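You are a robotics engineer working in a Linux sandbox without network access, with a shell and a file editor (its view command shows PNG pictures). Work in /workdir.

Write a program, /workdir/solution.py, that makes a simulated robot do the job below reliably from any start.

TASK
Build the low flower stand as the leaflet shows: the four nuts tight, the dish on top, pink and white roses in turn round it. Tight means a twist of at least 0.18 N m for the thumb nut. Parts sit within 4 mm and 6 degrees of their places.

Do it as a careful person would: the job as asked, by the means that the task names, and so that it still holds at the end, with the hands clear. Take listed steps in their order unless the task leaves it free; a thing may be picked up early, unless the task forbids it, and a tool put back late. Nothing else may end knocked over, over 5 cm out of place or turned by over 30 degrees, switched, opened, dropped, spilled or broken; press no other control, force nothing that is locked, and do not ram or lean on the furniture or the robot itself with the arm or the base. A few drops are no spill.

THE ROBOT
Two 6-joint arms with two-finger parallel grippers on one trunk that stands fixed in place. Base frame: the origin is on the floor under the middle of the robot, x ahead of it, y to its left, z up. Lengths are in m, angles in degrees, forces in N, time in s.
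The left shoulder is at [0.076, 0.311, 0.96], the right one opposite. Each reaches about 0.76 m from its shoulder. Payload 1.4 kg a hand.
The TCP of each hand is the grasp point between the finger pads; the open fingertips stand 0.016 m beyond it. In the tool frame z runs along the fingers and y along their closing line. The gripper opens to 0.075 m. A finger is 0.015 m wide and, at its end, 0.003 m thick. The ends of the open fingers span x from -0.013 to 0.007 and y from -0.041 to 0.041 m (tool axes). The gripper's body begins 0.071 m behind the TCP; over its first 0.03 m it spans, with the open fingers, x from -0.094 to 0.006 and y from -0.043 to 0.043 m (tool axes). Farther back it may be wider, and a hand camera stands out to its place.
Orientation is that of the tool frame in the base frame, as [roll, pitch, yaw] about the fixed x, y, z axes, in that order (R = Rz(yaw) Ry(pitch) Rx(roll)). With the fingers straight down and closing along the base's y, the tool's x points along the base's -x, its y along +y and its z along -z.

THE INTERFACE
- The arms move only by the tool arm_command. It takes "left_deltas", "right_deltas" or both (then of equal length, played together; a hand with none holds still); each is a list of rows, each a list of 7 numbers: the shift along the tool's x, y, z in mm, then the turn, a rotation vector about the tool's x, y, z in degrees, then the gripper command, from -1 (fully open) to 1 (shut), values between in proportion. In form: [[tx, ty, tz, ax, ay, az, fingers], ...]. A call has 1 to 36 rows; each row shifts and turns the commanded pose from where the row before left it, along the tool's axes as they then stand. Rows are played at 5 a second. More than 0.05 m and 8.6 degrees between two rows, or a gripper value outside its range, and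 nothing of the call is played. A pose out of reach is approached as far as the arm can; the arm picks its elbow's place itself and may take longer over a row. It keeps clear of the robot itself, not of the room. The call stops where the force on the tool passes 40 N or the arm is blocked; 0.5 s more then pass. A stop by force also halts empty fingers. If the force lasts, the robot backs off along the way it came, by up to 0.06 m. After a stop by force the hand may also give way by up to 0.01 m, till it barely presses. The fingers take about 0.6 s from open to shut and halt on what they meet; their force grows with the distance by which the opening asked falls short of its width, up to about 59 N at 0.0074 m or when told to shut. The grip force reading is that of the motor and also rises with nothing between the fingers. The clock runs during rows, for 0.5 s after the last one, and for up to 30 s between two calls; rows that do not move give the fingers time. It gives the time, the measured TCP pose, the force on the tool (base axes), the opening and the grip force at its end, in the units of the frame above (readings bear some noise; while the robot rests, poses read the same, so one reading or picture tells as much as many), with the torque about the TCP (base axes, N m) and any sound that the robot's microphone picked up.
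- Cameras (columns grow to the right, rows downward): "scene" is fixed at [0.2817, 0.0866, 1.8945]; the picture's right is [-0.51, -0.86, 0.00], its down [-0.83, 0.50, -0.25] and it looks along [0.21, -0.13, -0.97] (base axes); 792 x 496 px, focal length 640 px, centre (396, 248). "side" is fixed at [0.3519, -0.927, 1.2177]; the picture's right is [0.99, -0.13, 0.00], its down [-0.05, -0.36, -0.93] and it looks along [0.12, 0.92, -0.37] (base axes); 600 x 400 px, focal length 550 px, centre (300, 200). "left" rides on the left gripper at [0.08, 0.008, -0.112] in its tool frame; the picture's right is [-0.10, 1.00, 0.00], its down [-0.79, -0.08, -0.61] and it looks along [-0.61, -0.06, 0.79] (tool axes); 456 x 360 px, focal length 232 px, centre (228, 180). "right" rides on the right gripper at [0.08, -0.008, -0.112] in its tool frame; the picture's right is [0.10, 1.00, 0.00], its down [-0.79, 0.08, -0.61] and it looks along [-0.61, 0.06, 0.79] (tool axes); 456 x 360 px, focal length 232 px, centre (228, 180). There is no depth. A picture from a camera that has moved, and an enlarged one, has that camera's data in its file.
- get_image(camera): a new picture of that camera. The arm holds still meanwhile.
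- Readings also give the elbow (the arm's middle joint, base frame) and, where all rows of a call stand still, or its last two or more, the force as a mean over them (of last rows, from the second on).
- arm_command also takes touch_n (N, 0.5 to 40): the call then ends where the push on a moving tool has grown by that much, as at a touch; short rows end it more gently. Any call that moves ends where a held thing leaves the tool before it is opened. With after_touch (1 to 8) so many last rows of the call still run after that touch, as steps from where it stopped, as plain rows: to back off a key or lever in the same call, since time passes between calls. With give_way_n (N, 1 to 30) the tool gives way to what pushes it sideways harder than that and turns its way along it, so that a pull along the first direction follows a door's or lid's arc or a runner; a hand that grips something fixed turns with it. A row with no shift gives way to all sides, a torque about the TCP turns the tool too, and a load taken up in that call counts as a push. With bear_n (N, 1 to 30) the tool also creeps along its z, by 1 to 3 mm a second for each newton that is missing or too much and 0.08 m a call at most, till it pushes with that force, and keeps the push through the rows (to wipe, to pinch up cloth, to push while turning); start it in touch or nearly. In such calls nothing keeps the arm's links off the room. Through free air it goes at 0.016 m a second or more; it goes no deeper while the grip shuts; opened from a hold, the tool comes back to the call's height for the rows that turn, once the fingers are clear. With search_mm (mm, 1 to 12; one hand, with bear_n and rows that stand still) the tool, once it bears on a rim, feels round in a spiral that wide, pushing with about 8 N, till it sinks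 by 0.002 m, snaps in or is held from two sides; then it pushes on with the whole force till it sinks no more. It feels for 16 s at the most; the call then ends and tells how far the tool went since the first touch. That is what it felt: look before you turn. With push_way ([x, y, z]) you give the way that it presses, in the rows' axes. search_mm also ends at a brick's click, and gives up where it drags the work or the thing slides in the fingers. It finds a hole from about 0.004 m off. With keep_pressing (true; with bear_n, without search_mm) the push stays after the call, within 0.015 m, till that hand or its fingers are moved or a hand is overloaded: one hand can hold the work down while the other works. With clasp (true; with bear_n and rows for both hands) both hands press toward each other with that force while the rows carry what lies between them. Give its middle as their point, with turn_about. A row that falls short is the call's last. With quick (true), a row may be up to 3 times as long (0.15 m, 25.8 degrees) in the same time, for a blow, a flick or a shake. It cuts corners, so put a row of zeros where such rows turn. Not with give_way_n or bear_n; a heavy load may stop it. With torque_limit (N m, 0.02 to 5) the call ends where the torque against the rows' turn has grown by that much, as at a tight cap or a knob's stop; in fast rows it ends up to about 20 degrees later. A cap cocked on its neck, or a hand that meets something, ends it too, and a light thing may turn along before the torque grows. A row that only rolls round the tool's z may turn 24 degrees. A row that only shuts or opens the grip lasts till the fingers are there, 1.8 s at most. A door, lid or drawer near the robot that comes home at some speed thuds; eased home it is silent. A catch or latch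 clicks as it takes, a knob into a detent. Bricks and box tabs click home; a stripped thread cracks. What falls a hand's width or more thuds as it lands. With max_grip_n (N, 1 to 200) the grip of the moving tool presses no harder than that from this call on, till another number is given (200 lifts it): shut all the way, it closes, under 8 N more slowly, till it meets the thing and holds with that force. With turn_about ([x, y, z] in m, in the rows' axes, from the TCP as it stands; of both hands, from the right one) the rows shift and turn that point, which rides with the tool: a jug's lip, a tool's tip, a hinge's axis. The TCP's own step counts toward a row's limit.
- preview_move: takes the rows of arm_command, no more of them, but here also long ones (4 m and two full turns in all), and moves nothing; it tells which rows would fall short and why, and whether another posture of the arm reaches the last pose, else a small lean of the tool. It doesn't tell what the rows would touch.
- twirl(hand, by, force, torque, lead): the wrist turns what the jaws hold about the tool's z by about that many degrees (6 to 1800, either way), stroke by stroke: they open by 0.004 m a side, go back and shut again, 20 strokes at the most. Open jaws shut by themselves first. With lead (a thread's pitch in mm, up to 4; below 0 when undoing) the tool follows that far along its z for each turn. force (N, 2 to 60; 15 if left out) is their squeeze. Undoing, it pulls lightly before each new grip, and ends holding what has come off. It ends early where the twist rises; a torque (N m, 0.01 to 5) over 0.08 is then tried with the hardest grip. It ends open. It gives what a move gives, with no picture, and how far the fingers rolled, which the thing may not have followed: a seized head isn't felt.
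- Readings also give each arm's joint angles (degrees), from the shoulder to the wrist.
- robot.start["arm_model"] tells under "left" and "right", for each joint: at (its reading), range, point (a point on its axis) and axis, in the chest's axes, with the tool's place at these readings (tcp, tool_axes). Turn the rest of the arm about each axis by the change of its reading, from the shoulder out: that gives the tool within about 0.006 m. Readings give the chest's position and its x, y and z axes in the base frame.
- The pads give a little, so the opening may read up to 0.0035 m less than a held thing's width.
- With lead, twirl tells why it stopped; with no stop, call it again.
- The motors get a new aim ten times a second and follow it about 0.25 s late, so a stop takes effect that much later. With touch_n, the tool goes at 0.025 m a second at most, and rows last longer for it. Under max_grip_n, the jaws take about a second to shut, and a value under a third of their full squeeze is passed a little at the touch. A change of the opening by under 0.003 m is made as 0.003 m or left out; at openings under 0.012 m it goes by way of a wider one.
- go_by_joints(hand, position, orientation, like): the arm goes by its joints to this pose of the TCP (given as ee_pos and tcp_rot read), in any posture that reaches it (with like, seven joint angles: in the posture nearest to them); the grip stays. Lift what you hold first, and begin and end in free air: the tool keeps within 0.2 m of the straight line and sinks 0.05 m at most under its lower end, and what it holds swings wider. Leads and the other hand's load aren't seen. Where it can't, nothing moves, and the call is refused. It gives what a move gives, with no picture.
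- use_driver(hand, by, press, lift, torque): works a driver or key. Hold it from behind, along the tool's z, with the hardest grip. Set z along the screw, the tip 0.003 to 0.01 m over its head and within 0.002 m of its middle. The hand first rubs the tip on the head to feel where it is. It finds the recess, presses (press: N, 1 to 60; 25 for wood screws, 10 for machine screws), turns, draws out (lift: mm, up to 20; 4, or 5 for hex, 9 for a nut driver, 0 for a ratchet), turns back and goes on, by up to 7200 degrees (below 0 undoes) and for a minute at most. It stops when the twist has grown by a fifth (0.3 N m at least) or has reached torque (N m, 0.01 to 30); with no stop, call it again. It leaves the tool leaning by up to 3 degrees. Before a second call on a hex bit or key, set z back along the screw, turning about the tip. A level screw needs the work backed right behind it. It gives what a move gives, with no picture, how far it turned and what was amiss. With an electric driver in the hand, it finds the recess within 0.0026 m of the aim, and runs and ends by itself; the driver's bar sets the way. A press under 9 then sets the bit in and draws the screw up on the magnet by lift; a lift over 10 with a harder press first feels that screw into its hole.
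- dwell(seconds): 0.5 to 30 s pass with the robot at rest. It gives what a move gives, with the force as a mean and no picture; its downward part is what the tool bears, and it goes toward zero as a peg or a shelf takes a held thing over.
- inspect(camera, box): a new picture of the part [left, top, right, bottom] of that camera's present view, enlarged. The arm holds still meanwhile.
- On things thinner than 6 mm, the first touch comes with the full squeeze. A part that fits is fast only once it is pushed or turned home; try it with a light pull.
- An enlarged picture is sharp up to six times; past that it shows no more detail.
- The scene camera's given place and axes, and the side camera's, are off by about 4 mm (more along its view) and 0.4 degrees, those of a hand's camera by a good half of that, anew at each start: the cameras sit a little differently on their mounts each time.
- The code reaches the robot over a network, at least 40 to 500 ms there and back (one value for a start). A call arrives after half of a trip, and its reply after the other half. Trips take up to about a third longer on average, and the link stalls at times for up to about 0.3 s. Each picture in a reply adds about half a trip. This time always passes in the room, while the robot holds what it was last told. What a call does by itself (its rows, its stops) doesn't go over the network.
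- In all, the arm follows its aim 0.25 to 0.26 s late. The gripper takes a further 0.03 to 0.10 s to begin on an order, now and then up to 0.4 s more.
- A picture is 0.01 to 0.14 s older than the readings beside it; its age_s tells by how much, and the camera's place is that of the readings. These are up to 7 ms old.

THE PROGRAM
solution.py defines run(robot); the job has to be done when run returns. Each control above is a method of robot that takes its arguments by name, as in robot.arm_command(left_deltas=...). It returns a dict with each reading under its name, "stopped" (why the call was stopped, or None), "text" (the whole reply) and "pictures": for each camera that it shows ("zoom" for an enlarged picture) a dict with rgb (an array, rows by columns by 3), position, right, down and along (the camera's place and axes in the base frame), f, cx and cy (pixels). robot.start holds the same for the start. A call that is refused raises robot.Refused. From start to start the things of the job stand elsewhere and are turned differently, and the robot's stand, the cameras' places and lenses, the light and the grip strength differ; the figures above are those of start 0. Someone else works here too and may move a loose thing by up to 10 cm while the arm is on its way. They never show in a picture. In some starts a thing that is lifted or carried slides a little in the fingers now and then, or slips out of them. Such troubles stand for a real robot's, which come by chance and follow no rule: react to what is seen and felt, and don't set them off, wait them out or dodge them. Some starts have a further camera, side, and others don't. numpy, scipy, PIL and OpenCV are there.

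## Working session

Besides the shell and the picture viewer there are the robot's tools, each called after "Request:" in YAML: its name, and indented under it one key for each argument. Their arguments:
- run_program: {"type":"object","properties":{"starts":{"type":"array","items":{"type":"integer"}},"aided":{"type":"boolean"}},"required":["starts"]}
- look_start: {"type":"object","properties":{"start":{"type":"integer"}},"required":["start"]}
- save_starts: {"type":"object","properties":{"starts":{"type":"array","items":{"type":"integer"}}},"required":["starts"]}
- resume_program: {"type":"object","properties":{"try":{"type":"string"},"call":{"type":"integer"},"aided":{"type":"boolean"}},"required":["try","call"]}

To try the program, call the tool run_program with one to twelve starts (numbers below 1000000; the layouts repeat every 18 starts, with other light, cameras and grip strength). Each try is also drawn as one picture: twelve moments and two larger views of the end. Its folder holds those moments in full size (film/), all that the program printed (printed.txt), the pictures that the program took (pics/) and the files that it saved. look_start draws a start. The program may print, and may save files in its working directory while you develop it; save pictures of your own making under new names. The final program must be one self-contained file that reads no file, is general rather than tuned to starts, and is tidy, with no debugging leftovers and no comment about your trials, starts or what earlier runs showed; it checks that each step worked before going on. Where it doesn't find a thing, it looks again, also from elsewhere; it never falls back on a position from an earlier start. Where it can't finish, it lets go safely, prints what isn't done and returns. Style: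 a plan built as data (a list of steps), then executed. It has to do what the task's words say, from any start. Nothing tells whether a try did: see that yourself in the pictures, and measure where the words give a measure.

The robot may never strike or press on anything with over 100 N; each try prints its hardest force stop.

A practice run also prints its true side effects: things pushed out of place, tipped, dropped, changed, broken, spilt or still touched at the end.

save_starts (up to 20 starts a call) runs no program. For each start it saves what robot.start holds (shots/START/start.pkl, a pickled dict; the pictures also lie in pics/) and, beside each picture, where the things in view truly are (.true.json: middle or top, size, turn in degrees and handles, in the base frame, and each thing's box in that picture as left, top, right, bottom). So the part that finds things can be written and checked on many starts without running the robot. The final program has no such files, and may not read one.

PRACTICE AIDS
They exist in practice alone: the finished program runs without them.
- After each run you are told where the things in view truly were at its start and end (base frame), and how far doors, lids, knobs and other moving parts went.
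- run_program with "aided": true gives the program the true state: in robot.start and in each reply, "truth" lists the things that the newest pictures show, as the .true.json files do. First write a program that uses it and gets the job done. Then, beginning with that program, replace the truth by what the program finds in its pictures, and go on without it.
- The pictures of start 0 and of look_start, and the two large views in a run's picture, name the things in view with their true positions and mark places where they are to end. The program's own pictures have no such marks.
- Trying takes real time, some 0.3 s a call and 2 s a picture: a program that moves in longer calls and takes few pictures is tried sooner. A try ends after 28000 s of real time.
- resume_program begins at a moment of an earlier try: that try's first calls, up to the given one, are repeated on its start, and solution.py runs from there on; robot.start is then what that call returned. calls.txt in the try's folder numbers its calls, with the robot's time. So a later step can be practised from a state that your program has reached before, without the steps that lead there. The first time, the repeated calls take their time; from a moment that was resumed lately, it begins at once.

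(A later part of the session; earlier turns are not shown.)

```bash
cd /workdir; sed -n 1010,1480p /tmp/final_a.py
```

```text
            turns = (0,) if thing.name == "nut" else range(-20, 25, 5) if thing.name == "dish" else (-3, 0, 3)
            seen, found = seek(view, thing, ON_TABLE, self.outlined(thing), self.things, view.pixels(10 * MM, thing.p),
                               [spun(thing.T, turn) for turn in turns], 2)
            results.append((score + found / (seen + 1) * (0.3 if thing.name == "nut" else 1), thing.T))
        score, T = max(results, key=lambda result: result[0], default=(0, None))
        thing.lost = score < (0.85 if thing.name == "nut" else 1.15)
        thing.T = first if thing.lost else T
        return not thing.lost

    def survey(self):
        """Find everything on the table, and the scene camera's height over the table with it."""
        view, given, self.things = self.view(self.scene), self.scene.p, []
        for name in ["dish", "base", "plate", "rose rack", "post rack"] + 4 * ["nut"]:
            self.find(self.add(name), view)
        loose = [thing for thing in self.things if not thing.holder]
        if sum(thing.lost for thing in loose) > 5:
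            raise Trouble("the kit is not to be seen")
        middle = np.mean([thing.p for thing in loose if thing.name != "nut" and not thing.lost], axis=0)
        if not self.find(self.add("leaflet"), view, (norm(GRID) > norm(middle[:2])) & (norm(GRID - middle[:2]) < 0.5)):
            self.things.pop()
        for thing in [thing for thing in loose if thing.lost]:
            if not any(self.find(thing, other) for other in self.look_round(middle, [(55, 0.45), (40, 0.45)])):
                raise Trouble(f"the {thing.name} is not to be seen")
        self.park_both()
        views = [self.close_up(self.scene, self.family(thing)) for thing in loose if thing.name != "nut"]
        views.append(self.close_up(self.scene, self.named("nut")))
        free = {self.scene: doubt(4, 0.4, height=20), **{thing: ON_TABLE for thing in loose}}
        counts = fit(views, [thing for thing in self.marks() if thing.name != "rose"], self.things, free, (6, 4, 3, 2, 1.5, 1.2))
        for arm in self.arms:
            arm.errors[11] += (self.scene.p - given)[2] / 2
        self.sort_roses()
        self.map_table(view)
        self.earlier = view.smooth

    def map_table(self, view):
        """List points on the tabletop, each with its distance from the edge: what shows dark or lies among the things."""
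        points = np.dstack([GRID, np.full(GRID.shape[:2], TABLE)])
        dark, cells = tints(view.colours(view.project(points)))["dark"][::4, ::4] > 0.5, points[::4, ::4].reshape(-1, 3)
        rim = ConvexHull(np.vstack([apply(thing.T, thing.shape.surface)[:, :2] for thing in self.marks()])).equations
        among = ((cells[:, :2] @ rim[:, :2].T + rim[:, 2]).max(1) < 0).reshape(dark.shape)
        dark &= (view.shows(cells, [TRUNK]) & (norm(cells[:, :2]) > 0.32)).reshape(dark.shape)
        areas = cv2.connectedComponents((dark | among).astype(np.uint8), connectivity=4)[1]
        depths = math.dist(*cells[:2]) * cv2.distanceTransform((areas == areas[among][0]).astype(np.uint8), cv2.DIST_L2, 5)
        self.tabletop = cells.reshape(*dark.shape, 3), depths

    def sort_roses(self):
        """The four reddest roses are the pink ones."""
        roses = self.named("rose")
        view = self.close_up(self.scene, self.named("rose rack"), 20)
        hues = np.array([view.hue(apply(rose.T, CROWN)) for rose in roses])
        redness = hues[:, 0] - hues[:, 1]
        for rose, hue, value in zip(roses, hues, redness):
            rose.tint, rose.hue, rose.slot = "pink" if value > np.median(redness) else "white", hue, rose.seat

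    def back_in_rack(self, rose):
        """Whether a rose that has gone astray shows by its colour in its slot; it then belongs to the rack again."""
        rack = self.named("rose rack")[0]
        view, crown = self.close_up(self.scene, [rack], 20), apply(rack.T @ rose.slot, CROWN)
        if norm(view.hue(crown) - rose.hue) > 0.045 or not view.shows(crown, self.family(self.named("base")[0])).all():
            return False
        rose.holder, rose.seat, rose.lost = rack, rose.slot, False
        return True

    def find_holes(self, dish):
        """Turn the dish's pose to where its holes show darkest from above, if that is far from where it was."""
        self.park_both()
        view, before, turns = self.close_up(self.scene, [dish], 20), dish.T, np.arange(-22, 23)
        seek(view, dish, doubt(5, 0.01, 0.01, 0.01), [dish], self.things, view.pixels(10 * MM, dish.p))
        spots = np.vstack([hole + np.pad(circle(2.5 * MM, 6), ((0, 0), (0, 1)), constant_values=FOAM) for hole in HOLES])
        light = np.array([view.colours(view.project(apply(spun(dish.T, turn), spots))).mean() for turn in turns])
        turn = turns[np.argmin(light)]
        dish.T = spun(before, turn * (abs(turn) > 3 and light.min() < 0.7 * np.median(light)))

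    def overview(self):
        self.park_both()
        return self.view(self.scene)

    def review(self):
        """Find anew the things that are no longer where they were."""
        view = self.overview()
        missing = [thing for thing in self.things if not (thing.holder or thing.name == "leaflet" or self.still_there(view, thing))]
        for thing in missing:
            (self.search if thing.name in RESTS else self.find_again)(self.overview(), thing)
            if thing.lost:
                raise Trouble(f"a {thing.name} is nowhere to be seen")
        if not missing:
            self.earlier = view.smooth

    def still_there(self, view, thing):
        """Whether a thing shows where it was, in this picture or a closer one, or too little of that place shows."""
        if thing.lost:
            return False
        seat, family = thing.seat, self.outlined(thing)
        seen, found = tally(fit([view], family, self.things, {thing: doubt(1.5, 0.4, 0.01, 0.01)}, (1.5, 1.2)))
        thing.seat = seat
        if seen >= 30 and found > 0.7 * seen:
            return True
        closer = self.close_up(self.scene, family)
        seen, found = seek(closer, thing, doubt(5, 1, 0.01, 0.01), family, self.things, closer.pixels(7 * MM, thing.p))
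        shows = found > (0.5 if thing.name in RESTS else 0.6) * seen
        if seen < 30 or not shows:
            thing.seat = seat
        return seen < 30 or shows

    def find_again(self, view, thing):
        """Look for the base or a rack, with what it holds, near where it was."""
        before, family = thing.T, self.outlined(thing)
        guesses = [min((spun(T, turn) for turn in range(0, 360, LOOKS[thing.name][2])), key=lambda T: norm(twist_to(before, T)))
                   for _, T in spot(view, thing.name, [], norm(GRID - thing.p[:2]) < 0.16)]
        seek(view, thing, doubt(50, 15, 0.01, 0.01), family, self.things, view.pixels(0.11, thing.p),
             guesses + [spun(before, turn) for turn in range(-30, 31, 3)], 4)
        seen, found = tally(fit([self.close_up(self.scene, family)], family, self.things, {thing: ON_TABLE}, (6, 4, 3, 2, 1.5, 1.2)))
        if found < max(40, 0.55 * seen):
            thing.T = before

    def search(self, view, part):
        """Look for a loose part where the scene has changed, then on the open table, then by its colour from both hands."""
        if part.name == "rose" and self.back_in_rack(part):
            return
        base, known = self.named("base")[0], [thing for thing in self.things if thing is not part and not thing.lost]

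        def leads():
            yield view, norm(view.smooth - self.earlier), [thing for thing in known if thing.name in ("nut", "post")]
            yield view, 100 * (1 - tints(view.smooth)["dark"]), known
            for other in self.look_round(base.p, [(25, 0.33), (50, 0.4)]) if part.lost else ():
                yield other, 100 * dyed(part.name, other.smooth), [thing for thing in known if thing is not base]

        before = best = (0.52 if part.shape.size < 0.05 else 0.61, part.T)
        for lead in leads():
            best, part.T = max(best, self.search_in(*lead, part), key=lambda match: match[0]), before[1]
            if best[0] > 0.62:
                break
        part.T, part.lost = best[1], part.lost and best is before

    def search_in(self, view, oddness, cover, part):
        """The best match for a part at the oddest places of the tabletop that these things don't cover."""
        grid = np.stack(np.meshgrid(*(np.arange(2, n, 4) for n in view.size)), -1)
        ground, (cells, depths) = view.on_level(grid, TABLE + 1 * MM).reshape(-1, 3), self.tabletop
        open_ground = (KDTree(cells[depths > 0.015]).query(ground)[0] < 0.012) & view.shows(ground, cover, -1)
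        nearness = open_ground / (1 + (norm(ground[:, :2] - part.p[:2]) / 0.35) ** 2)
        oddness = np.float32(np.minimum(oddness, 100) * cv2.resize(nearness.reshape(grid.shape[:2]), oddness.shape[::-1]))
        size = view.pixels(part.shape.size, np.append(part.p[:2], TABLE))
        oddness = cv2.GaussianBlur(oddness, (0, 0), size / 2.5) - 0.7 * cv2.GaussianBlur(oddness, (0, 0), size)
        results, least = [(0, None)], max(oddness.max() / 3, 3)
        while len(results) < 7 and oddness.max() > least and max(share for share, _ in results) < 0.75:
            pixel = cv2.minMaxLoc(oddness)[3]
            cv2.circle(oddness, pixel, int(1.3 * size), 0, -1)
            results.append(self.identify(view, pixel, part))
        share, T = max(results, key=lambda result: result[0])
        return share, T

    def identify(self, view, pixel, part):
        """How well the part, in any way that it rests, matches what shows at that pixel; and its pose there."""
        others, shape = [thing for thing in self.things if thing is not part and not thing.lost], part.shape
        ray = np.linspace(view.camera.p, view.on_level(pixel, TABLE), 800)
        blocked = np.min([thing.shape.clearance(apply(inv(thing.T), ray), 0.01) for thing in others], axis=0) < 0
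        floor = ray[np.argmax(blocked), 2] if blocked.any() else TABLE
        middle = view.on_level(pixel, floor + np.ptp(shape.surface[:, 2]) / 2 * (shape.size < 0.09))
        closer = self.view(view.camera, middle + 1.9 * shape.size * FACETS)
        spins = range(0, {"plate": 90, "dish": 45}.get(part.name, 1), 6)
        turns, results = sorted(range(-14, 15, 2), key=abs) if part.name == "post" else (0, -10, 10), [(0.0, None)]
        for level, lean in itertools.product({floor, TABLE} if shape.size > 0.05 else [floor], RESTS[part.name] + PROPPED[part.name]):
            for bearing in range(0, 360 if lean % 180 else 1, 30):
                guesses = [shape.rested(rot(UP * (bearing + turn) * DEG) @ rot((0, lean * DEG, 0)) @ rot(UP * spin * DEG),
                                        np.append(middle[:2], level)) for turn in (turns if lean else (0,)) for spin in spins]
                part.T = guesses[0]
                unsure = doubt(30, 8, 0.1 * shape.size / MM, 6) if lean % 90 else doubt(30, 8, 0.01, 0.01)
                seen, found = seek(closer, part, unsure, [part], self.things, closer.pixels(0.7 * shape.size, middle), guesses, 1 if lean else 3)
                gaps = [thing.shape.clearance(apply(inv(thing.T) @ part.T, shape.surface), 0.01) for thing in others]
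                if found > 15 and np.percentile(np.min(gaps, axis=0), 3) > -5 * MM:
                    share = found / (max(seen, 0.7 * len(closer.outline(part, [part])[0])) + 4) * self.credit(view, closer, part, others)
                    results.append((share - 0.04 * (lean != RESTS[part.name][0]) - 0.06 * (lean in PROPPED[part.name]), part.T))
        return max(results, key=lambda result: result[0])

    def credit(self, view, closer, part, others):
        """How much the match of a part's edges counts. A post's fit either way round, so its stud has to show.
        A small part has few, so it has to show by its colour and by a change of the scene."""
        if part.name == "post":
            return 0.78 + 0.27 * stud_shows(closer, part.T)
        surface = part.shape.surface
        core = apply(part.T, surface[surface[:, 2] < 0.6 * surface[:, 2].max()] * [0.7, 0.7, 1])
        core = core[closer.shows(core, others)]
        if part.shape.size > 0.05 or not len(core):
            return 1.0
        colour = np.percentile(dyed(part.name, closer.colours(closer.project(core))), 70)
        if part.name == "nut" and abs(part.T[2, 2]) > 0.9:
            underside = underside_shows(closer, np.append(part.p[:2], apply(part.T, surface)[:, 2].max()))
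            colour = underside if part.T[2, 2] < 0 else colour * (1 - underside)
        credit = 0.4 + (0.8 if part.name == "rose" else 0.6) * colour
        if view.camera is self.scene:
            x, y = np.clip(view.project(core).round(), 0, view.size - 1).astype(int).T
            credit *= 0.8 + 0.4 * ramp(norm(view.smooth[y, x] - self.earlier[y, x]), 12, 28).mean()
        return float(credit)

    def free_places(self, part):
        """Poses on the table with room round them for the part, the handiest for both arms first."""
        cells, depths = (values[::3, ::3] for values in self.tabletop)
        spots, needed = cells[depths > 0] + 0.01 * UP, max(part.shape.size + 0.005, 0.05)
        spare = np.min([thing.shape.clearance(apply(inv(thing.T), spots), 0.15) for thing in self.things if thing is not part]
                       + [depths[depths > 0]], axis=0) - needed
        costs = sum(np.maximum(norm(spots - arm.chain.origin), 0.5) ** 2 for arm in self.arms) - 5 * np.minimum(spare, 0.025)
        return [upright((*spots[i, :2], TABLE)) for i in np.argsort(costs) if spare[i] > 0]

    def slide_of(self, arm):
        """How far a held post has slid down: the other hand follows its colour to its end. Infinite if none shows."""
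        post, helper, seat = arm.held, self.other(arm), arm.held.seat
        view, slide = self.view(helper.camera, apply(post.T, [UP * 0.06, -UP * 0.1]), 25), math.inf
        if self.lock(helper, view):
            seek(view, post, doubt(2, 0.5, 0.01, 1.5), [post], self.things, view.pixels(6 * MM, post.p))
            others = [thing for thing in self.things if thing is not post]
            depths = np.arange(-25 if view.shows(apply(post.T, UP * 0.025 + 0.007 * FACETS), others).all() else -10, 100, 0.5) * MM
            axis, across = apply(post.T, np.outer(depths, -UP)), unit(np.cross(post.T[:3, 2], post.p - view.camera.p))
            strip = cv2.blur(view.colours(view.project(axis[:, None] + np.outer(np.linspace(-5, 5, 21) * MM, across))), (1, 4))
            steps = np.percentile(norm(strip[8:] - strip[:-8]) / (strip[:-8].mean(2) + 40), 75, axis=1)
            first = np.argmax(steps > 0.14)
            end = first + np.argmax(steps[first:first + 10]) + 4
            if steps[first] > 0.14 and view.shows(axis[:end + 8], others).all():
                slide = depths[end]
        post.seat, helper.hand.T = seat, helper.pose_at(helper.q)
        return slide

    def find_swung(self, views, part, covariance):
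        """Search wider for a held part that matches badly: it may have swung in the fingers. Returns whether it has."""
        grasp, seat = part.holder.T, part.seat
        swing = 4 * DEG * np.append(np.cross(grasp[:3, 1], part.p - grasp[:3, 3]), grasp[:3, 1])
        unsure = 2 * covariance + np.outer(swing, swing)
        guesses = [grasp @ pose(rot((0, angle, 0)), np.zeros(3)) @ seat
                   for angle in np.linspace(-42, 42, 2 * int(part.shape.size / (3.5 * MM)) + 1) * DEG]

        def share():
            seen, found = tally(fit(views, [part], self.things, {part: unsure}))
            return found / (seen + 5)

        best = (share() + 0.12, seat)
        for view in views if best[0] < 0.8 else ():
            part.seat = seat
            seek(view, part, unsure, [part], self.things, view.pixels(14 * MM, part.p), guesses, 4)
            best = max(best, (share(), part.seat), key=lambda match: match[0])
        part.seat = best[1]
        return part.seat is not seat

    def lock(self, arm, view):
        """Move the hand till the things lie on their edges in its camera's picture. Returns whether the picture is of use."""
        targets = [thing for thing in self.marks() if not any(a.hand in thing.lineage() for a in self.arms)]
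        first, best = arm.hand.T, (0, -10)
        for covariance in (arm.hand_doubt(), 2 * arm.hand_doubt() + doubt(6, 1.2)):
            arm.hand.T, unsure = first, math.sqrt(np.trace(covariance[3:, 3:]))
            guesses = [first] + [nudged(first, twist) for twist in
                                 DICE.multivariate_normal(np.zeros(6), covariance, 80 if unsure > 1.2 * DEG else 0)]
            seen, found = seek(view, arm.hand, covariance, targets, self.things, view.f * (0.02 + 2 * unsure), guesses, 5)
            if found > 1.2 * best[1] + 10:
                best = (seen, found, arm.hand.T, covariance)
            if found > 0.65 * seen:
                break
        seen, found, arm.hand.T, covariance = best
        if found < max(25, 0.45 * seen):
            arm.hand.T = first
            return seen < 50
        arm.doubt[12:, 12:] += covariance - arm.hand_doubt()
        # The other things are known less well than the stand, so it has the last word where it shows.
        base, overall = self.named("base")[0], arm.hand.T
        seen, found = seek(view, arm.hand, covariance, self.outlined(base), self.things, view.pixels(5 * MM, base.p))
        if found < max(60, 0.6 * seen):
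            arm.hand.T = overall
        return True

    def look(self, arms, points=None, free=None):
        """Fit the hands and the free things to pictures of these points. Returns the edge counts."""
        views, free = {arm: self.view(arm.camera, points) for arm in arms}, free or {}
        first = {**{arm.hand: arm.hand.seat for arm in arms}, **{thing: thing.seat for thing in free}}
        views = {arm: view for arm, view in views.items() if self.lock(arm, view)}
        if not views:
            return {}
        for thing, covariance in free.items():
            for view in views.values():
                reach = view.pixels(2 * MM + 2 * math.sqrt(covariance[0, 0]), thing.p)
                seek(view, thing, covariance, self.family(thing), self.things, reach)
            # Of a rose that stands in its hole, too little shows for a wider search.
            if any(thing is arm.held and (arm.load or thing.name != "rose") for arm in arms) \
                    and self.find_swung(views.values(), thing, covariance):
                first[thing] = thing.seat
        others = {thing: thing.seat for thing in self.marks() if not thing.holder and thing.name != "base" and thing not in free}
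        unsure = {**{arm.hand: arm.hand_doubt() for arm in views}, **dict.fromkeys(others, doubt(1.5, 0.4, 0.01, 0.01)), **free}
        counts = fit(views.values(), self.marks(), self.things, unsure, (4, 3, 2, 1.5, 1.2, 1), {**first, **others})
        for thing, seat in others.items():
            thing.seat = seat
        for arm in views:
            arm.learn()
        return counts

    def viewpoints(self, arm, middle, rises, distances):
        """Hand poses within reach from which the arm's camera shows that point beside the fingers."""
        for bearing, rise, far, turn in itertools.product(range(-180, 180, 15), rises, distances, (0, -25, 25)):
            T = hand((bearing + turn) * DEG, (70 - rise) * DEG, np.zeros(3))
            eye = middle + far * (math.sin(rise * DEG) * UP - math.cos(rise * DEG) * heading(bearing * DEG))
            T = shifted(T, eye - (T @ arm.camera.seat)[:3, 3])
            if arm.chain.leeway(arm.chain.angles(T)) > 8 * DEG:
                yield T

    def share_in_sight(self, arm, T, points):
        """The share of these points that the arm's camera would show with its hand at T."""
        view, other = copy.copy(self.lenses[arm.camera]), self.other(arm)
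        view.camera, view.screens = Body("", None, T @ arm.camera.seat), [other.hand, other.links, Body("", arm.hand.shape, T)]
        return view.shows(points + 0.015 * unit(view.camera.p - points), self.things, 25).mean()

    def go_to_first(self, arm, poses, gap=0.045):
        """Take the hand to the first of these poses that is free and has a clear way."""
        for T in poses:
            q = arm.solve(T)
            if self.clearance(arm, [q], arm.opening, beyond=gap + 0.005)[0] > gap and self.route(arm, q):
                self.travel(arm, T)
                return True
        return False

    def glance(self, arm, middle, rise, far):
        """Look with a hand at the things round that point, from so far off and up. Returns the edge counts."""
        points = np.array([apply(thing.T, thing.shape.bounds[0]) for thing in self.marks() if not thing.holder]
                          + [middle + 1.3 * socket + UP * SOCKET_TOP for socket in 2 * SOCKETS])
        poses = sorted(self.viewpoints(arm, middle, [rise], [far]),
                       key=lambda T: 0.3 * norm(arm.chain.angles(T)[4:]) - self.share_in_sight(arm, T, points))
        if self.go_to_first(arm, poses, min(0.03 + 2 * math.sqrt(np.trace(arm.hand_doubt()[:3, :3])), 0.06)):
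            return tally(self.look([arm]))
        self.park(self.other(arm))
        return 0, 0

    def look_round(self, middle, stances):
        """Pictures of the things round that point from each hand, at each (rise, distance)."""
        for (rise, far), arm in itertools.product(stances, self.arms):
            self.park(self.other(arm))
            if self.glance(arm, middle, rise, far)[1]:
                yield self.view(arm.camera)

    def calibrate(self, arm):
        """Learn where the hand truly is from looks at the base, till two of them have matched well."""
        good = 0
        for rise, far in ((55, 0.42), (38, 0.38), (50, 0.36), (30, 0.42), (62, 0.36), (42, 0.46)):
            seen, found = self.glance(arm, self.named("base")[0].p, rise, far)
            good += found > max(150, 0.62 * seen)
            if good == 2:
                return
        raise Trouble(f"the {arm.side} hand's camera does not find the things")

    def find_fingers(self, arm):
        """Find how the camera sits on the hand from the outline of the open fingers."""
        fingers = Body("fingers", arm.hand.shape, arm.hand.T)
        view = self.view(arm.camera, apply(arm.hand.T, [(0, y, z) for y in (-0.05, 0.05) for z in (-0.03, 0.02)]))
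        view.screens, first = [], arm.camera.seat
        guesses = [arm.camera.T @ upright(UP * step * MM) for step in (0, -3, 3, -6, 6)]
        seen, found = seek(view, arm.camera, doubt(2.5, 0.15), [fingers], [], 0.06 * view.f, guesses, 3)
        if found < 0.5 * seen:
            arm.camera.seat = first
        return found >= 0.5 * seen

    def clearance(self, arm, qs, opening, ignore=(), load=True, beyond=0.03, slack=False):
        """For each joint pose, how far the arm and its load keep from the table, the things and the other arm."""
        local = gripper_shape(round(opening / MM)).surface
        if load and arm.held:
            surface = arm.held.shape.surface
            local = np.vstack([local, apply(arm.held.seat, np.vstack([surface, surface[surface[:, 2] < arm.slide] - arm.slide * UP]))])
        balls = [[rows[3:] for rows in arm.balls(q)] for q in qs]
        points = np.vstack([np.vstack([apply(arm.pose_at(q), local), middles]) for q, (middles, _) in zip(qs, balls)])
        radii = np.tile(np.concatenate([np.zeros(len(local)), balls[0][1]]), len(qs))
        if slack:
            radii[np.tile(np.pad(local[:, 2] > -0.012, (0, len(balls[0][1]))), len(qs))] = -8 * MM
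        gap = points[:, 2] - TABLE - radii
        other = self.other(arm)
        for body in self.things + other.bodies + [TRUNK]:
            if body not in ignore and arm.hand not in body.lineage():
                middle, radius = body.shape.bounds
                near = np.flatnonzero(norm(points - apply(body.T, middle)) < radius + radii + beyond)
                if len(near):
                    found = body.shape.clearance(apply(inv(body.T), points[near]), radii[near] + beyond) - radii[near]
                    gap[near] = np.minimum(gap[near], found - (0.01 if body in other.bodies else 0))
        return np.minimum(gap.reshape(len(qs), -1).min(1), beyond)

    def route(self, arm, goal):
        """Joint poses from the present one to the goal that keep clear of everything, or None."""
        def leg(a, b):
            return list(np.linspace(a, b, int(np.abs(b - a).max() / (3.5 * DEG)) + 2))

        def clear_part(path):
            tips = np.array([arm.chain.tool(q)[:2, 3] for q in path])
            needed = np.min([gap - 3 * MM + 0.2 * norm(tips - tip) for gap, tip in ends], 0).clip(max=0.022)
            return path[:np.argmin(np.append(self.clearance(arm, path, arm.opening) >= needed, False))]

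        def clear(path):
            return len(clear_part(path)) == len(path)

        def drawn(q, height, back):
            T = arm.pose_at(q)
            step = UP * height - T[:3, 2] * back
            way = [arm.solve(shifted(T, s * step)) for s in np.linspace(0, 1, int(norm(step) / 0.02) + 2)]
            return clear_part([q] + list(itertools.takewhile(lambda step: arm.chain.leeway(step) > 3 * DEG, way[1:])))

        def shortened(path):
            for end in range(len(path) - 1, 3, -3):
                if clear(leg(path[0], path[end])):
                    return leg(path[0], path[end])[:-1] + shortened(path[end:])
            return path[:3] + shortened(path[3:]) if path[3:] else path

        def low_ways():
            """Ways on which a load stays near the table till it has to rise."""
            for share, rise, over in itertools.product((0.85, 0.7, 0.55, 0.4), (0.01, 0.04), (0.01, 0.04)):
                T, up = arm.pose_at(arm.q + share * (goal - arm.q)), drawn(arm.q, rise, 0)
                shaft = [arm.solve(shifted(T, UP * (z - T[2, 3]))) for z in np.linspace(low + rise, high + over, 10)]
                if min(arm.chain.leeway(q) for q in shaft) > 3 * DEG:
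                    yield up + leg(up[-1], shaft[0]) + shaft + leg(shaft[-1], goal)

        ends = [(self.clearance(arm, [q], arm.opening)[0], arm.chain.tool(q)[:2, 3]) for q in (arm.q, goal)]
        if ends[1][0] < 0:
            return None
        low, high, trees = min(arm.hand.p[2], arm.pose_at(goal)[2, 3]), arm.pose_at(goal)[2, 3], ([], [])
        for path in filter(clear, low_ways()) if arm.held and high > low + 0.1 else ():
            return path
        for rise, back in itertools.product((0, 0.04, 0.08, 0.12, 0.17, 0.23, 0.3), (0, 0.04)):
            for tree, q in zip(trees, (arm.q, goal)):
                tree.append(drawn(q, max(low + rise - arm.pose_at(q)[2, 3], 0.02 * (rise > 0)), back))
            up, down = trees[0][-1], trees[1][-1]
            if clear(leg(up[-1], down[-1])):
                return up + leg(up[-1], down[-1]) + down[::-1]
        for attempt in range(600):
            aim = arm.q + DICE.random() * (goal - arm.q) + DICE.normal([0, -0.25, 0, 0, 0, 0], [0.3, 0.4, 0.4, 0.4, 0.3, 0.2])
            if arm.chain.leeway(aim) > 4 * DEG:
                for tree in trees[::(-1) ** attempt]:
                    branch = min(tree, key=lambda branch: norm((branch[-1] - aim) * [3, 3, 2, 1, 1, 0.5]))
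                    tree.append(branch + clear_part(leg(branch[-1], aim)))
                    aim = tree[-1][-1]
                if np.allclose(trees[0][-1][-1], trees[1][-1][-1]):
                    return shortened(trees[0][-1] + trees[1][-1][::-1])
        return None

    def travel(self, arm, T):
        """Take the hand to T by a clear way, for which the other arm makes room if need be."""
        if arm.chain.leeway(arm.solve(T)) < 0:
            raise Trouble(f"the {arm.side} arm does not reach there")
        other = self.other(arm)
        for _ in range(4):
            arm.get_in_step(anyway=True)
            path = self.route(arm, arm.solve(T))
            if path is None and not other.held and not self.parked(other):
                self.park(other)
            elif path is None:
                break
            elif not arm.follow(path) and norm(arm.hand.p - T[:3, 3]) < 0.02:
                return
        raise Trouble(f"the {arm.side} arm finds no clear way")

    def parked(self, arm):
        return norm(twist_to(arm.hand.T, arm.rest)) < 0.1

    def park(self, arm):
        """Take an empty hand out of the way and out of the scene camera's view of the table."""
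        if not (arm.held or self.parked(arm)):
            self.travel(arm, arm.rest)

    def park_both(self):
        for arm in self.arms:
            self.park(arm)

    def watch(self, arm, points):
        """Set the other arm where its camera shows the points from across the line of the arm's own."""
        helper, middle = self.other(arm), np.mean(points, axis=0)
        own = unit(middle - arm.camera.p)
        points = np.vstack([points, arm.held.p + np.outer(np.linspace(-0.01, 0.04 if arm.held.name == "post" else 0.005, 12), UP)])

        def merit(T):
            sight = middle - apply(T, helper.camera.seat[:3, 3])
            return 2 * self.share_in_sight(helper, T, points) + 1 - abs(own @ unit(sight)) - 1.2 * norm(sight)

        now = merit(helper.hand.T) if self.clearance(helper, [helper.q], helper.opening)[0] > 0.02 else -9
        options = sorted(((merit(T), T) for T in self.viewpoints(helper, middle, (12, 22, 32), (0.24, 0.32, 0.42))),
```

```bash
cd /workdir; sed -n 1480,1850p /tmp/final_a.py
```

```text
        options = sorted(((merit(T), T) for T in self.viewpoints(helper, middle, (12, 22, 32), (0.24, 0.32, 0.42))),
                         key=lambda option: -option[0])
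        self.go_to_first(helper, [T for value, T in options if value > now + 0.2])


# ---------------------------------------------------------------- taking and placing

# Where on the fingers (tool x, z) the part's axis lies and how high on the part (mm), its width there and
# the opening to come with (mm), the squeeze and the part's weight (N), the tilts that may be used (degrees),
# the most that the hand may tilt over the table and the angle after which the part looks the same (degrees),
# how far it is lifted free, and how far it can slide in the fingers without leaving them (mm).
Grip = collections.namedtuple("Grip", "pinch height width opening squeeze weight tilts steepest period lift slide")
STEP = 7.5
AZIMUTHS = np.arange(0, 360, STEP)
GRIPS = {
    "post": Grip((0, 3), 82, 12, 30, 59, 0.6, range(61, 77, 3), 48, 90, 51, 75),
    "plate": Grip((6, 13), 7, 36, 56, 59, 2.7, range(35, 56, 3), 56, 90, 35, 8),
    "nut": Grip((6, 14), 5, 25, 42, 25, 0.7, range(30, 56, 5), 48, STEP, 25, 0),
    "dish": Grip((0, 3), 92, 40, 55, 30, 2.6, range(45, 76, 5), 80, 45, 30, 0),
    "rose": Grip((0, 6), 47, 38, 50, 15, 0.1, range(40, 76, 5), 48, STEP, 35, 0),
}
FALLEN = {
    "post": GRIPS["post"]._replace(pinch=(-2, 13), tilts=range(61, 141, 6)),
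    "nut": GRIPS["nut"]._replace(pinch=(0, 10), height=7, tilts=range(-54, 171, 8)),
    "dish": GRIPS["dish"]._replace(tilts=range(5, 86, 10)),
    "rose": GRIPS["rose"]._replace(tilts=range(40, 140, 8)),
}
BY_THE_FOOT = Grip((-3, 10), 9, 67.6, 75, 59, 2.6, range(126, 145, 6), 58, STEP, 30, 0)
BY_THE_STEM = Grip((0, 11), 22, 6.6, 24, 15, 0.1, [*range(100, 180, 10), *range(-180, -65, 10)], 48, STEP, 35, 0)
# These only serve to bring a part that lies awkwardly out onto the open table.
LAST_RESORTS = {
    "post": [FALLEN["post"]._replace(opening=24, tilts=[*range(60, 150, 10), *range(-130, -25, 10)])],
    "plate": [GRIPS["plate"]._replace(pinch=(0, 11), height=13, opening=50, tilts=range(-20, 91, 10))],
    "nut": [FALLEN["nut"]._replace(opening=35, tilts=range(-180, 180, 10))],
    "dish": [BY_THE_FOOT._replace(tilts=range(-170, -95, 10)), GRIPS["dish"]._replace(tilts=range(-50, 1, 10))],
    "rose": [GRIPS["rose"]._replace(opening=47, tilts=range(-180, 180, 10)), BY_THE_STEM],
}
Option = collections.namedtuple("Option", "ease arm part grip grasp")


def grips_for(part, T):
    """The grips for a part at T. An overturned dish is taken by its foot."""
    if part.name == "dish" and lean_of(T) > 90 * DEG:
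        return [BY_THE_FOOT]
    return [FALLEN.get(part.name, GRIPS[part.name]) if lean_of(T) > 20 * DEG else GRIPS[part.name]]


def hold(grip, azimuth, tilt):
    """The hand's pose in the frame of the part that it holds, from angles in degrees."""
    R = hand(azimuth * DEG, tilt * DEG, np.zeros(3))[:3, :3]
    return pose(R, (UP * grip.height - R @ (grip.pinch[0], 0, grip.pinch[1])) * MM)


def backed(T, distance):
    return shifted(T, -distance * T[:3, 2])


def around(p, radius, low, high):
    return p + np.array([(a * radius, b * radius, z) for a, b in CORNERS for z in (low, high)])


def astray(part):
    """Whether a part is loose, but doesn't stand on the table."""
    return not part.holder and (lean_of(part.T) > 3 * DEG or part.p[2] > TABLE + 2 * MM)


def release_pose(part, place, grip, grasp):
    """The pose in which a part is let go at a place. On the table it lies, or leans as far as the hand needs."""
    if place[2, 3] > TABLE + 1 * MM:
        return place
    tilt = math.atan2(-grasp[2, 0], -grasp[2, 2]) / DEG
    usual, toppled = RESTS[part.name][0], -max(rest for rest in RESTS[part.name] if rest < 180)
    lean = tilt - np.clip(tilt - (usual if tilt > (usual + toppled) / 2 - 12 else toppled), -25, grip.steepest)
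    return part.shape.rested(place[:3, :3] @ rot(grasp[:3, 1] * lean * DEG), place[:3, 3] + UP * 3 * MM * (abs(lean) > 1))


def resting_pose(part, T):
    """How a part comes to rest on the table when it is let go at T."""
    lean = min(RESTS[part.name], key=lambda rest: abs(rest * DEG - lean_of(T))) * DEG
    R = rot(unit(np.cross(UP, T[:3, 2])) * (lean - lean_of(T))) @ T[:3, :3]
    return part.shape.rested(R, np.append(apply(T, part.shape.bounds[0])[:2], TABLE))


class Handling:
    """Chooses how to hold parts, takes them, and brings them to a pose."""

    def __init__(self, room):
        self.room = room
        self.whim = 0.0  # how much chance has a say in the choice of a grasp, so that a new try differs from the last

    def ease(self, arm, part, H, opening):
        """How easily the hand gets to H, where it holds the part, and away: 0 or less if not at all."""
        grip, room = GRIPS[part.name], self.room
        halfway, lifted, highest = (shifted(H, UP * rise * MM) for rise in (grip.lift / 2, grip.lift, grip.lift + grip.slide))
        if any(arm.chain.leeway(arm.chain.angles(X)) < 0 for X in (H, lifted)):
            return -1.0
        qs = [arm.solve(X) for X in (H, backed(H, 0.02), backed(H, 0.05), halfway, lifted)]
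        leeway = min(arm.chain.leeway(q) for q in qs)
        if leeway < 2 * DEG:
            return -1.0
        gap = room.clearance(arm, qs, opening * MM, [part] + room.other(arm).bodies, False,
                             slack=grip.height < 10 or H[2, 3] < TABLE + 0.025).min()
        ease = min(gap / (10 * MM), leeway / (12 * DEG), 1.0) + 0.1 * gap / 0.03 + 0.1 * leeway
        ease *= 1 if arm.chain.leeway(arm.solve(highest)) > 2 * DEG else 0.7
        return ease * DICE.uniform(1 - self.whim, 1) if gap > 0 else -1.0

    def headroom(self, arm, H):
        """How far the hand can rise straight from H, up to the length by which its part may slide."""
        rises = np.linspace(0, arm.grip.slide * MM, 6)
        qs = [arm.solve(shifted(H, UP * rise)) for rise in rises[1:]]
        gaps = self.room.clearance(arm, qs, arm.opening, self.room.other(arm).bodies, False)
        return rises[np.argmin([arm.chain.leeway(q) > 2 * DEG and gap > 4 * MM for q, gap in zip(qs, gaps)] + [False])]

    def arcs(self, arm, nut, place, grasp):
        """From each azimuth, how many degrees a hand with this grasp can turn a nut at that place clockwise."""
        qs = {i: arm.solve(spun(place, azimuth) @ grasp) for i, azimuth in enumerate(AZIMUTHS)}
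        qs = {i: q for i, q in qs.items() if arm.chain.leeway(q) > 4 * DEG}
        free = np.zeros(len(AZIMUTHS), bool)
        if qs:
            free[list(qs)] = self.room.clearance(arm, list(qs.values()), 46 * MM, [nut] + self.room.other(arm).bodies,
                                                 False, 0.012, True) > 6 * MM
        return STEP * np.array([min(np.argmin(np.roll(free, -i - 1)[::-1]) - 1, 20) for i in range(len(free))])

    def placings(self, arm, part, place, grip, grasp, turns):
        """How easily a hand with this grasp holds the part at the place, turned by each of these angles."""
        eases = np.array([self.ease(arm, part, release_pose(part, spun(place, turn), grip, grasp) @ grasp, grip.width + 10)
                          for turn in turns])
        if part.name == "nut" and place[2, 3] > TABLE + 0.1:
            return np.minimum(1.5 * eases, self.arcs(arm, part, place, grasp) / 150)
        return eases

    def choose(self, arm, part, T, place, grips=None):
        """The easiest way for this arm to take the part from T to the place."""
        best = Option(-1.0, arm, part, None, None)
        azimuths = AZIMUTHS[AZIMUTHS % (90 if part.name == "post" else STEP) == 0]
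        for grip, tilt in [(grip, tilt) for grip in grips or grips_for(part, T) for tilt in grip.tilts]:
            liking = max(1 - 0.008 * abs(tilt - GRIPS[part.name].tilts[0]), 0.3)
            grasps = [hold(grip, azimuth, tilt) for azimuth in azimuths]
            taking = np.array([self.ease(arm, part, T @ grasp, grip.opening) for grasp in grasps])
            if taking.max() * liking > max(best.ease, 0):
                placing = self.placings(arm, part, place, grip, grasps[0], azimuths)
                placing = np.array([placing[(azimuths - azimuth) % grip.period == 0].max() for azimuth in azimuths])
                eases = liking * np.minimum(taking, placing) * (0.8 + 0.2 * np.maximum(taking, placing).clip(0, 1))
                if eases.max() > best.ease:
                    best = Option(eases.max(), arm, part, grip, grasps[np.argmax(eases)])
        return best

    def handiest(self, parts, place, grips=None):
        """The best of all ways to bring one of these parts to the place."""
        options = []
        for arm, part in sorted(itertools.product(self.room.arms, parts), key=lambda pair: norm(pair[0].chain.origin - pair[1].p)):
            options.append(self.choose(arm, part, part.T, place, grips))
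            if options[-1].ease > 0.5 + self.whim:
                break
        best = max(options, key=lambda option: option.ease)
        return best

    def facings(self, arm, place):
        """The poses in which the arm can hold its part at the place, the easiest first."""
        grasp = inv(arm.held.seat)
        turns = np.arange(0, 360, arm.grip.period if place[2, 3] > TABLE + 1 * MM else STEP)
        eases = self.placings(arm, arm.held, place, arm.grip, grasp, turns)
        return [release_pose(arm.held, spun(place, turns[i]), arm.grip, grasp) for i in np.argsort(-eases) if eases[i] > 0]

    def holding(self):
        return next((arm for arm in self.room.arms if arm.held), None)

    def fetch(self, parts, place):
        """Get one of these parts into a hand that can bring it to the place. Returns the arm and the part's goal."""
        parts = list(filter(astray, parts)) or parts
        for _ in range(6):
            if not self.holding():
                option = self.handiest(parts, place)
                if option.ease <= 0:
                    self.relay(parts, place)
                    continue
                self.take(option)
            arm = self.holding()
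            goals = self.facings(arm, place)
            if goals:
                return arm, goals[0]
            self.relay([arm.held], place)
        raise Trouble(f"no arm can bring a {parts[0].name} to its place")

    def relay(self, parts, place=None):
        """Set one of these parts down on the table, where an arm can take it on to the place or stand it up."""
        room, name = self.room, parts[0].name

        def handy(T):
            onward = place if lean_of(T) < (RESTS[name][0] + 60) * DEG else upright((*T[:2, 3], TABLE))
            return place is None or any(self.choose(arm, parts[0], T, onward).ease > 0.1 for arm in room.arms)

        for T in itertools.islice((T for T in room.free_places(parts[0])[:100:2] if RESTS[name][0] or handy(T)), 10):
            if not self.holding():
                option = self.handiest(parts, T)
                if option.grip is None:
                    option = self.handiest(parts, T, LAST_RESORTS[name])
                if option.grip is None:
                    break
                if option.ease <= 0:
                    continue
                self.take(option)
            arm = self.holding()
            goals = self.facings(arm, T)
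            for goal in goals[::len(goals) // 10 + 1]:
                if handy(resting_pose(arm.held, goal)):
                    return self.set_down(arm, goal)
        raise Trouble(f"no arm can bring a {name} to its place")

    def set_down(self, arm, goal):
        """Let the held part down on the table, and see where it has come to rest."""
        room, part = self.room, arm.held
        room.travel(arm, shifted(goal, UP * (0.02 + arm.slide * max(goal[2, 2], 0))) @ inv(part.seat))
        room.look([arm], None, {part: doubt(2, 2)})
        self.sink(arm, goal, 1.0)
        self.let_go(arm, None)
        if part.name == "dish" and astray(part):
            arm.glide(backed(arm.hand.T, 0.05), 0.005)
        part.lost = True
        room.review()

    def grip(self, option):
        """Close in on a part by the hand's own camera, and shut the fingers on it."""
        room, (_, arm, part, grip, grasp) = self.room, option
        room.park(room.other(arm))
        arm.open_to(grip.opening * MM)
        room.travel(arm, backed(part.T @ grasp, 0.05))
        rack = part.holder if part.holder and part.holder.name in CONTENTS else part
        free = {rack: doubt(3, 4, 3, 3) if astray(part) else doubt(2, 1, 0.01, 0.01)}
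        free.setdefault(part, doubt(0.7, 1, 0.01, 0.5))
        for distance in (0.015, 0):
            counts = room.look([arm], around(np.append((part.T @ grasp)[:2, 3] if astray(part) else part.p[:2], part.p[2]), 0.06, 0, 0.1), free)
            seen, found = np.sum([tally(counts, body=body) for body in room.family(rack)], axis=0)
            if found < max(8, {"nut": 0.25, "rose": 0.3}.get(part.name, 0.4) * seen):
                part.lost = not part.holder
                raise Trouble(f"the {part.name} is not where it was")
            arm.glide(backed(part.T @ grasp, distance), 0.008 if distance else 0.004)
        arm.settle(part.T @ grasp, 1.5 * MM)
        arm.shut(grip.squeeze)
        if abs(arm.opening - (grip.width - 1) * MM) > 4 * MM:
            raise Trouble(f"the {part.name} is not between the fingers")
        part.T = shifted(part.T, -arm.hand.T[:3, 1] * apply(inv(arm.hand.T), apply(part.T, UP * grip.height * MM))[1])
        arm.carry(part, grip)

    def take(self, option):
        arm = option.arm
        self.grip(option)
        lifted = shifted(arm.hand.T, UP * arm.grip.lift * MM)
        arm.glide(shifted(lifted, UP * self.headroom(arm, lifted)), 0.006)

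    def sight(self, arm, points, unsure=1.0):
        """Measure the held part against the stand round these points, from both hands.
        Returns whether it shows; a rose that stands in its hole may be hidden by the dish's rim and the fingers."""
        room = self.room
        counts = room.look([arm, room.other(arm)], points, {arm.held: doubt(1.2 * unsure, unsure)})
        seen, found = np.sum([tally(counts, body=body) for body in room.outlined(room.named("base")[0])], axis=0)
        if found < 0.35 * seen:
            raise Trouble("the stand is not where it was")
        seen, found = tally(counts, body=arm.held)
        return found > max(12, 0.45 * seen) or (arm.held.name == "rose" and not arm.load and seen < 27)

    def allow_for_slide(self, arm, points):
        """See whether a post has slid in the fingers; what looks so is checked before another background."""
        post, room = arm.held, self.room
        slide = room.slide_of(arm) if post.name == "post" else 0.0
        for _ in range(2):
            if slide == math.inf and self.shift(arm, [UP * 0.03, UP * 0.015]):
                room.watch(arm, points)
                slide = room.slide_of(arm)
        if slide == math.inf:
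            raise Trouble("the post's foot is not seen to hang free")
        if abs(slide) > 4 * MM:
            step = 0.015 * unit(np.cross(UP, post.p - room.other(arm).camera.p))
            if self.shift(arm, [step, -step]):
                slide = np.median([0, slide, room.slide_of(arm)])
            post.T = post.T @ upright(-UP * slide)

    def shift(self, arm, steps):
        """Move the held part by the first of these steps that there is room for. Returns whether there is one."""
        for step in steps:
            if self.fits(arm, shifted(arm.held.T, step)):
                arm.glide(shifted(arm.hand.T, step))
                return True
        return False

    def check_hold(self, arm, points):
        """See how the held part lies in the fingers."""
        self.allow_for_slide(arm, points)
        if not (self.sight(arm, points, 2) or self.sight(arm, points, 3)):
            raise Trouble(f"the {arm.held.name} is not seen in the fingers")

    def fits(self, arm, T):
        """Whether the arm can hold its part at T."""
        q = arm.solve(T @ inv(arm.held.seat))
        return arm.chain.leeway(q) > 2 * DEG and self.room.clearance(arm, [q], arm.opening, load=False, slack=True)[0] > 2 * MM

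    def carry(self, arm, T, points):
        """Bring the held part to T, high enough to clear the stand had it slid, with the other hand's camera on these points."""
        arm.slide = self.headroom(arm, T @ inv(arm.held.seat))
        self.room.travel(arm, shifted(T, UP * arm.slide) @ inv(arm.held.seat))
        if arm.held.name == "post":
            self.room.watch(arm, points)
            self.allow_for_slide(arm, points)
            if self.fits(arm, T):
                arm.glide(T @ inv(arm.held.seat))
        self.room.watch(arm, points)
        self.check_hold(arm, points)

    def hover(self, arm, T, points, within):
        """Bring the held part to T, in free air, by what both hands' cameras show."""
        part = arm.held
        if not self.fits(arm, T):
            raise Trouble(f"the {part.name} lies badly in the fingers")
        arm.glide(T @ inv(part.seat), 0.005)
        for _ in range(5):
            arm.settle(T @ inv(part.seat), within, 3, part.seat)
            if norm(part.p - T[:3, 3]) > 15 * MM:
                raise Trouble(f"the {part.name} is held up on its way")
            self.sight(arm, points)
            miss = twist_to(part.T, T)
            if norm(miss[:2]) < 1.3 * within and abs(miss[2]) < 3.5 * MM and norm(miss[3:]) < 1.3 * DEG:
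                return
        if norm(miss[:2]) > 3 * within or abs(miss[2]) > 7 * MM:
            raise Trouble(f"the {part.name} does not come to rest over its place")

    def press(self, arm, steps):
        """Go through (part pose, force) steps, pushing at the held part's foot."""
        seat = arm.held.seat
        if arm.bear([(T @ inv(seat), force) for T, force in steps], seat[:3, 3]):
            raise Trouble(f"the {arm.held.name} met something")

    def sink(self, arm, goal, force):
        """Let the held part down to its goal, press it home, and ease off."""
        part = arm.held
        heights = np.linspace(part.p[2] - goal[2, 3], 0, int(abs(part.p[2] - goal[2, 3]) / (2 * MM)) + 2)
        self.press(arm, [(shifted(goal, UP * z), -UP * ramp(heights[0] - z, 8 * MM, 14 * MM)) for z in heights]
                   + [(goal, -force * s * UP) for s in (0.3, 0.6, 1, 1, 1, 1)])
        arm.load = 0.0
        self.press(arm, [(shifted(goal, UP * (part.p[2] - goal[2, 3])), -force * s * UP) for s in (0.6, 0.3, 0.1, 0.1, 0.1)])

    def dips(self, arm, mouth):
        """Whether the held part goes past this pose under the lightest of pushes."""
        self.press(arm, [(shifted(mouth, -UP * depth * MM), np.zeros(3)) for depth in (-2, 0, 1, 2, 3, 4, 5, 6, 7, 8, 9, 9, 9)])
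        return arm.held.p[2] < mouth[2, 3] - 4 * MM

    def sits(self, part, goal, leniency=1.0):
        miss = twist_to(goal, part.T) / leniency
        return norm(miss[:2]) < 4 * MM and -3.5 * MM < miss[2] < 1.8 * MM and norm(miss[3:5]) < 2.5 * DEG

    def raise_to(self, arm, T, points):
        """After a miss, lift the held part straight up to the height of T."""
        arm.load = arm.grip.weight
        for _ in range(2):
            arm.glide(shifted(arm.hand.T, UP * max(T[2, 3] - arm.held.p[2], 0)), 0.005)
            self.check_hold(arm, points)
            if arm.held.p[2] > T[2, 3] - 5 * MM:
                break

    def lower(self, arm, goal, height, points, force):
        """Let the held part down from that height onto its goal. A part that a miss would upset is tried lightly first."""
        part, mouth = arm.held, shifted(goal, UP * height)
        way = (1.1 if part.name == "rose" else 2.2) * MM * unit((part.p - arm.camera.p) * [1, 1, 0])
        for aside in (0 * way, 0 * way, way, -way, np.cross(UP, way), np.cross(way, UP)):
            self.hover(arm, shifted(mouth, aside + UP * 4 * MM), points, 1.0 * MM)
            if part.name != "rose" or self.dips(arm, shifted(mouth, aside)):
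                self.sink(arm, shifted(goal, aside), force)
                if self.sight(arm, points) and self.sits(part, goal):
                    return
            self.raise_to(arm, shifted(mouth, UP * 0.009), points)
        raise Trouble(f"the {part.name} does not go onto its place")
```

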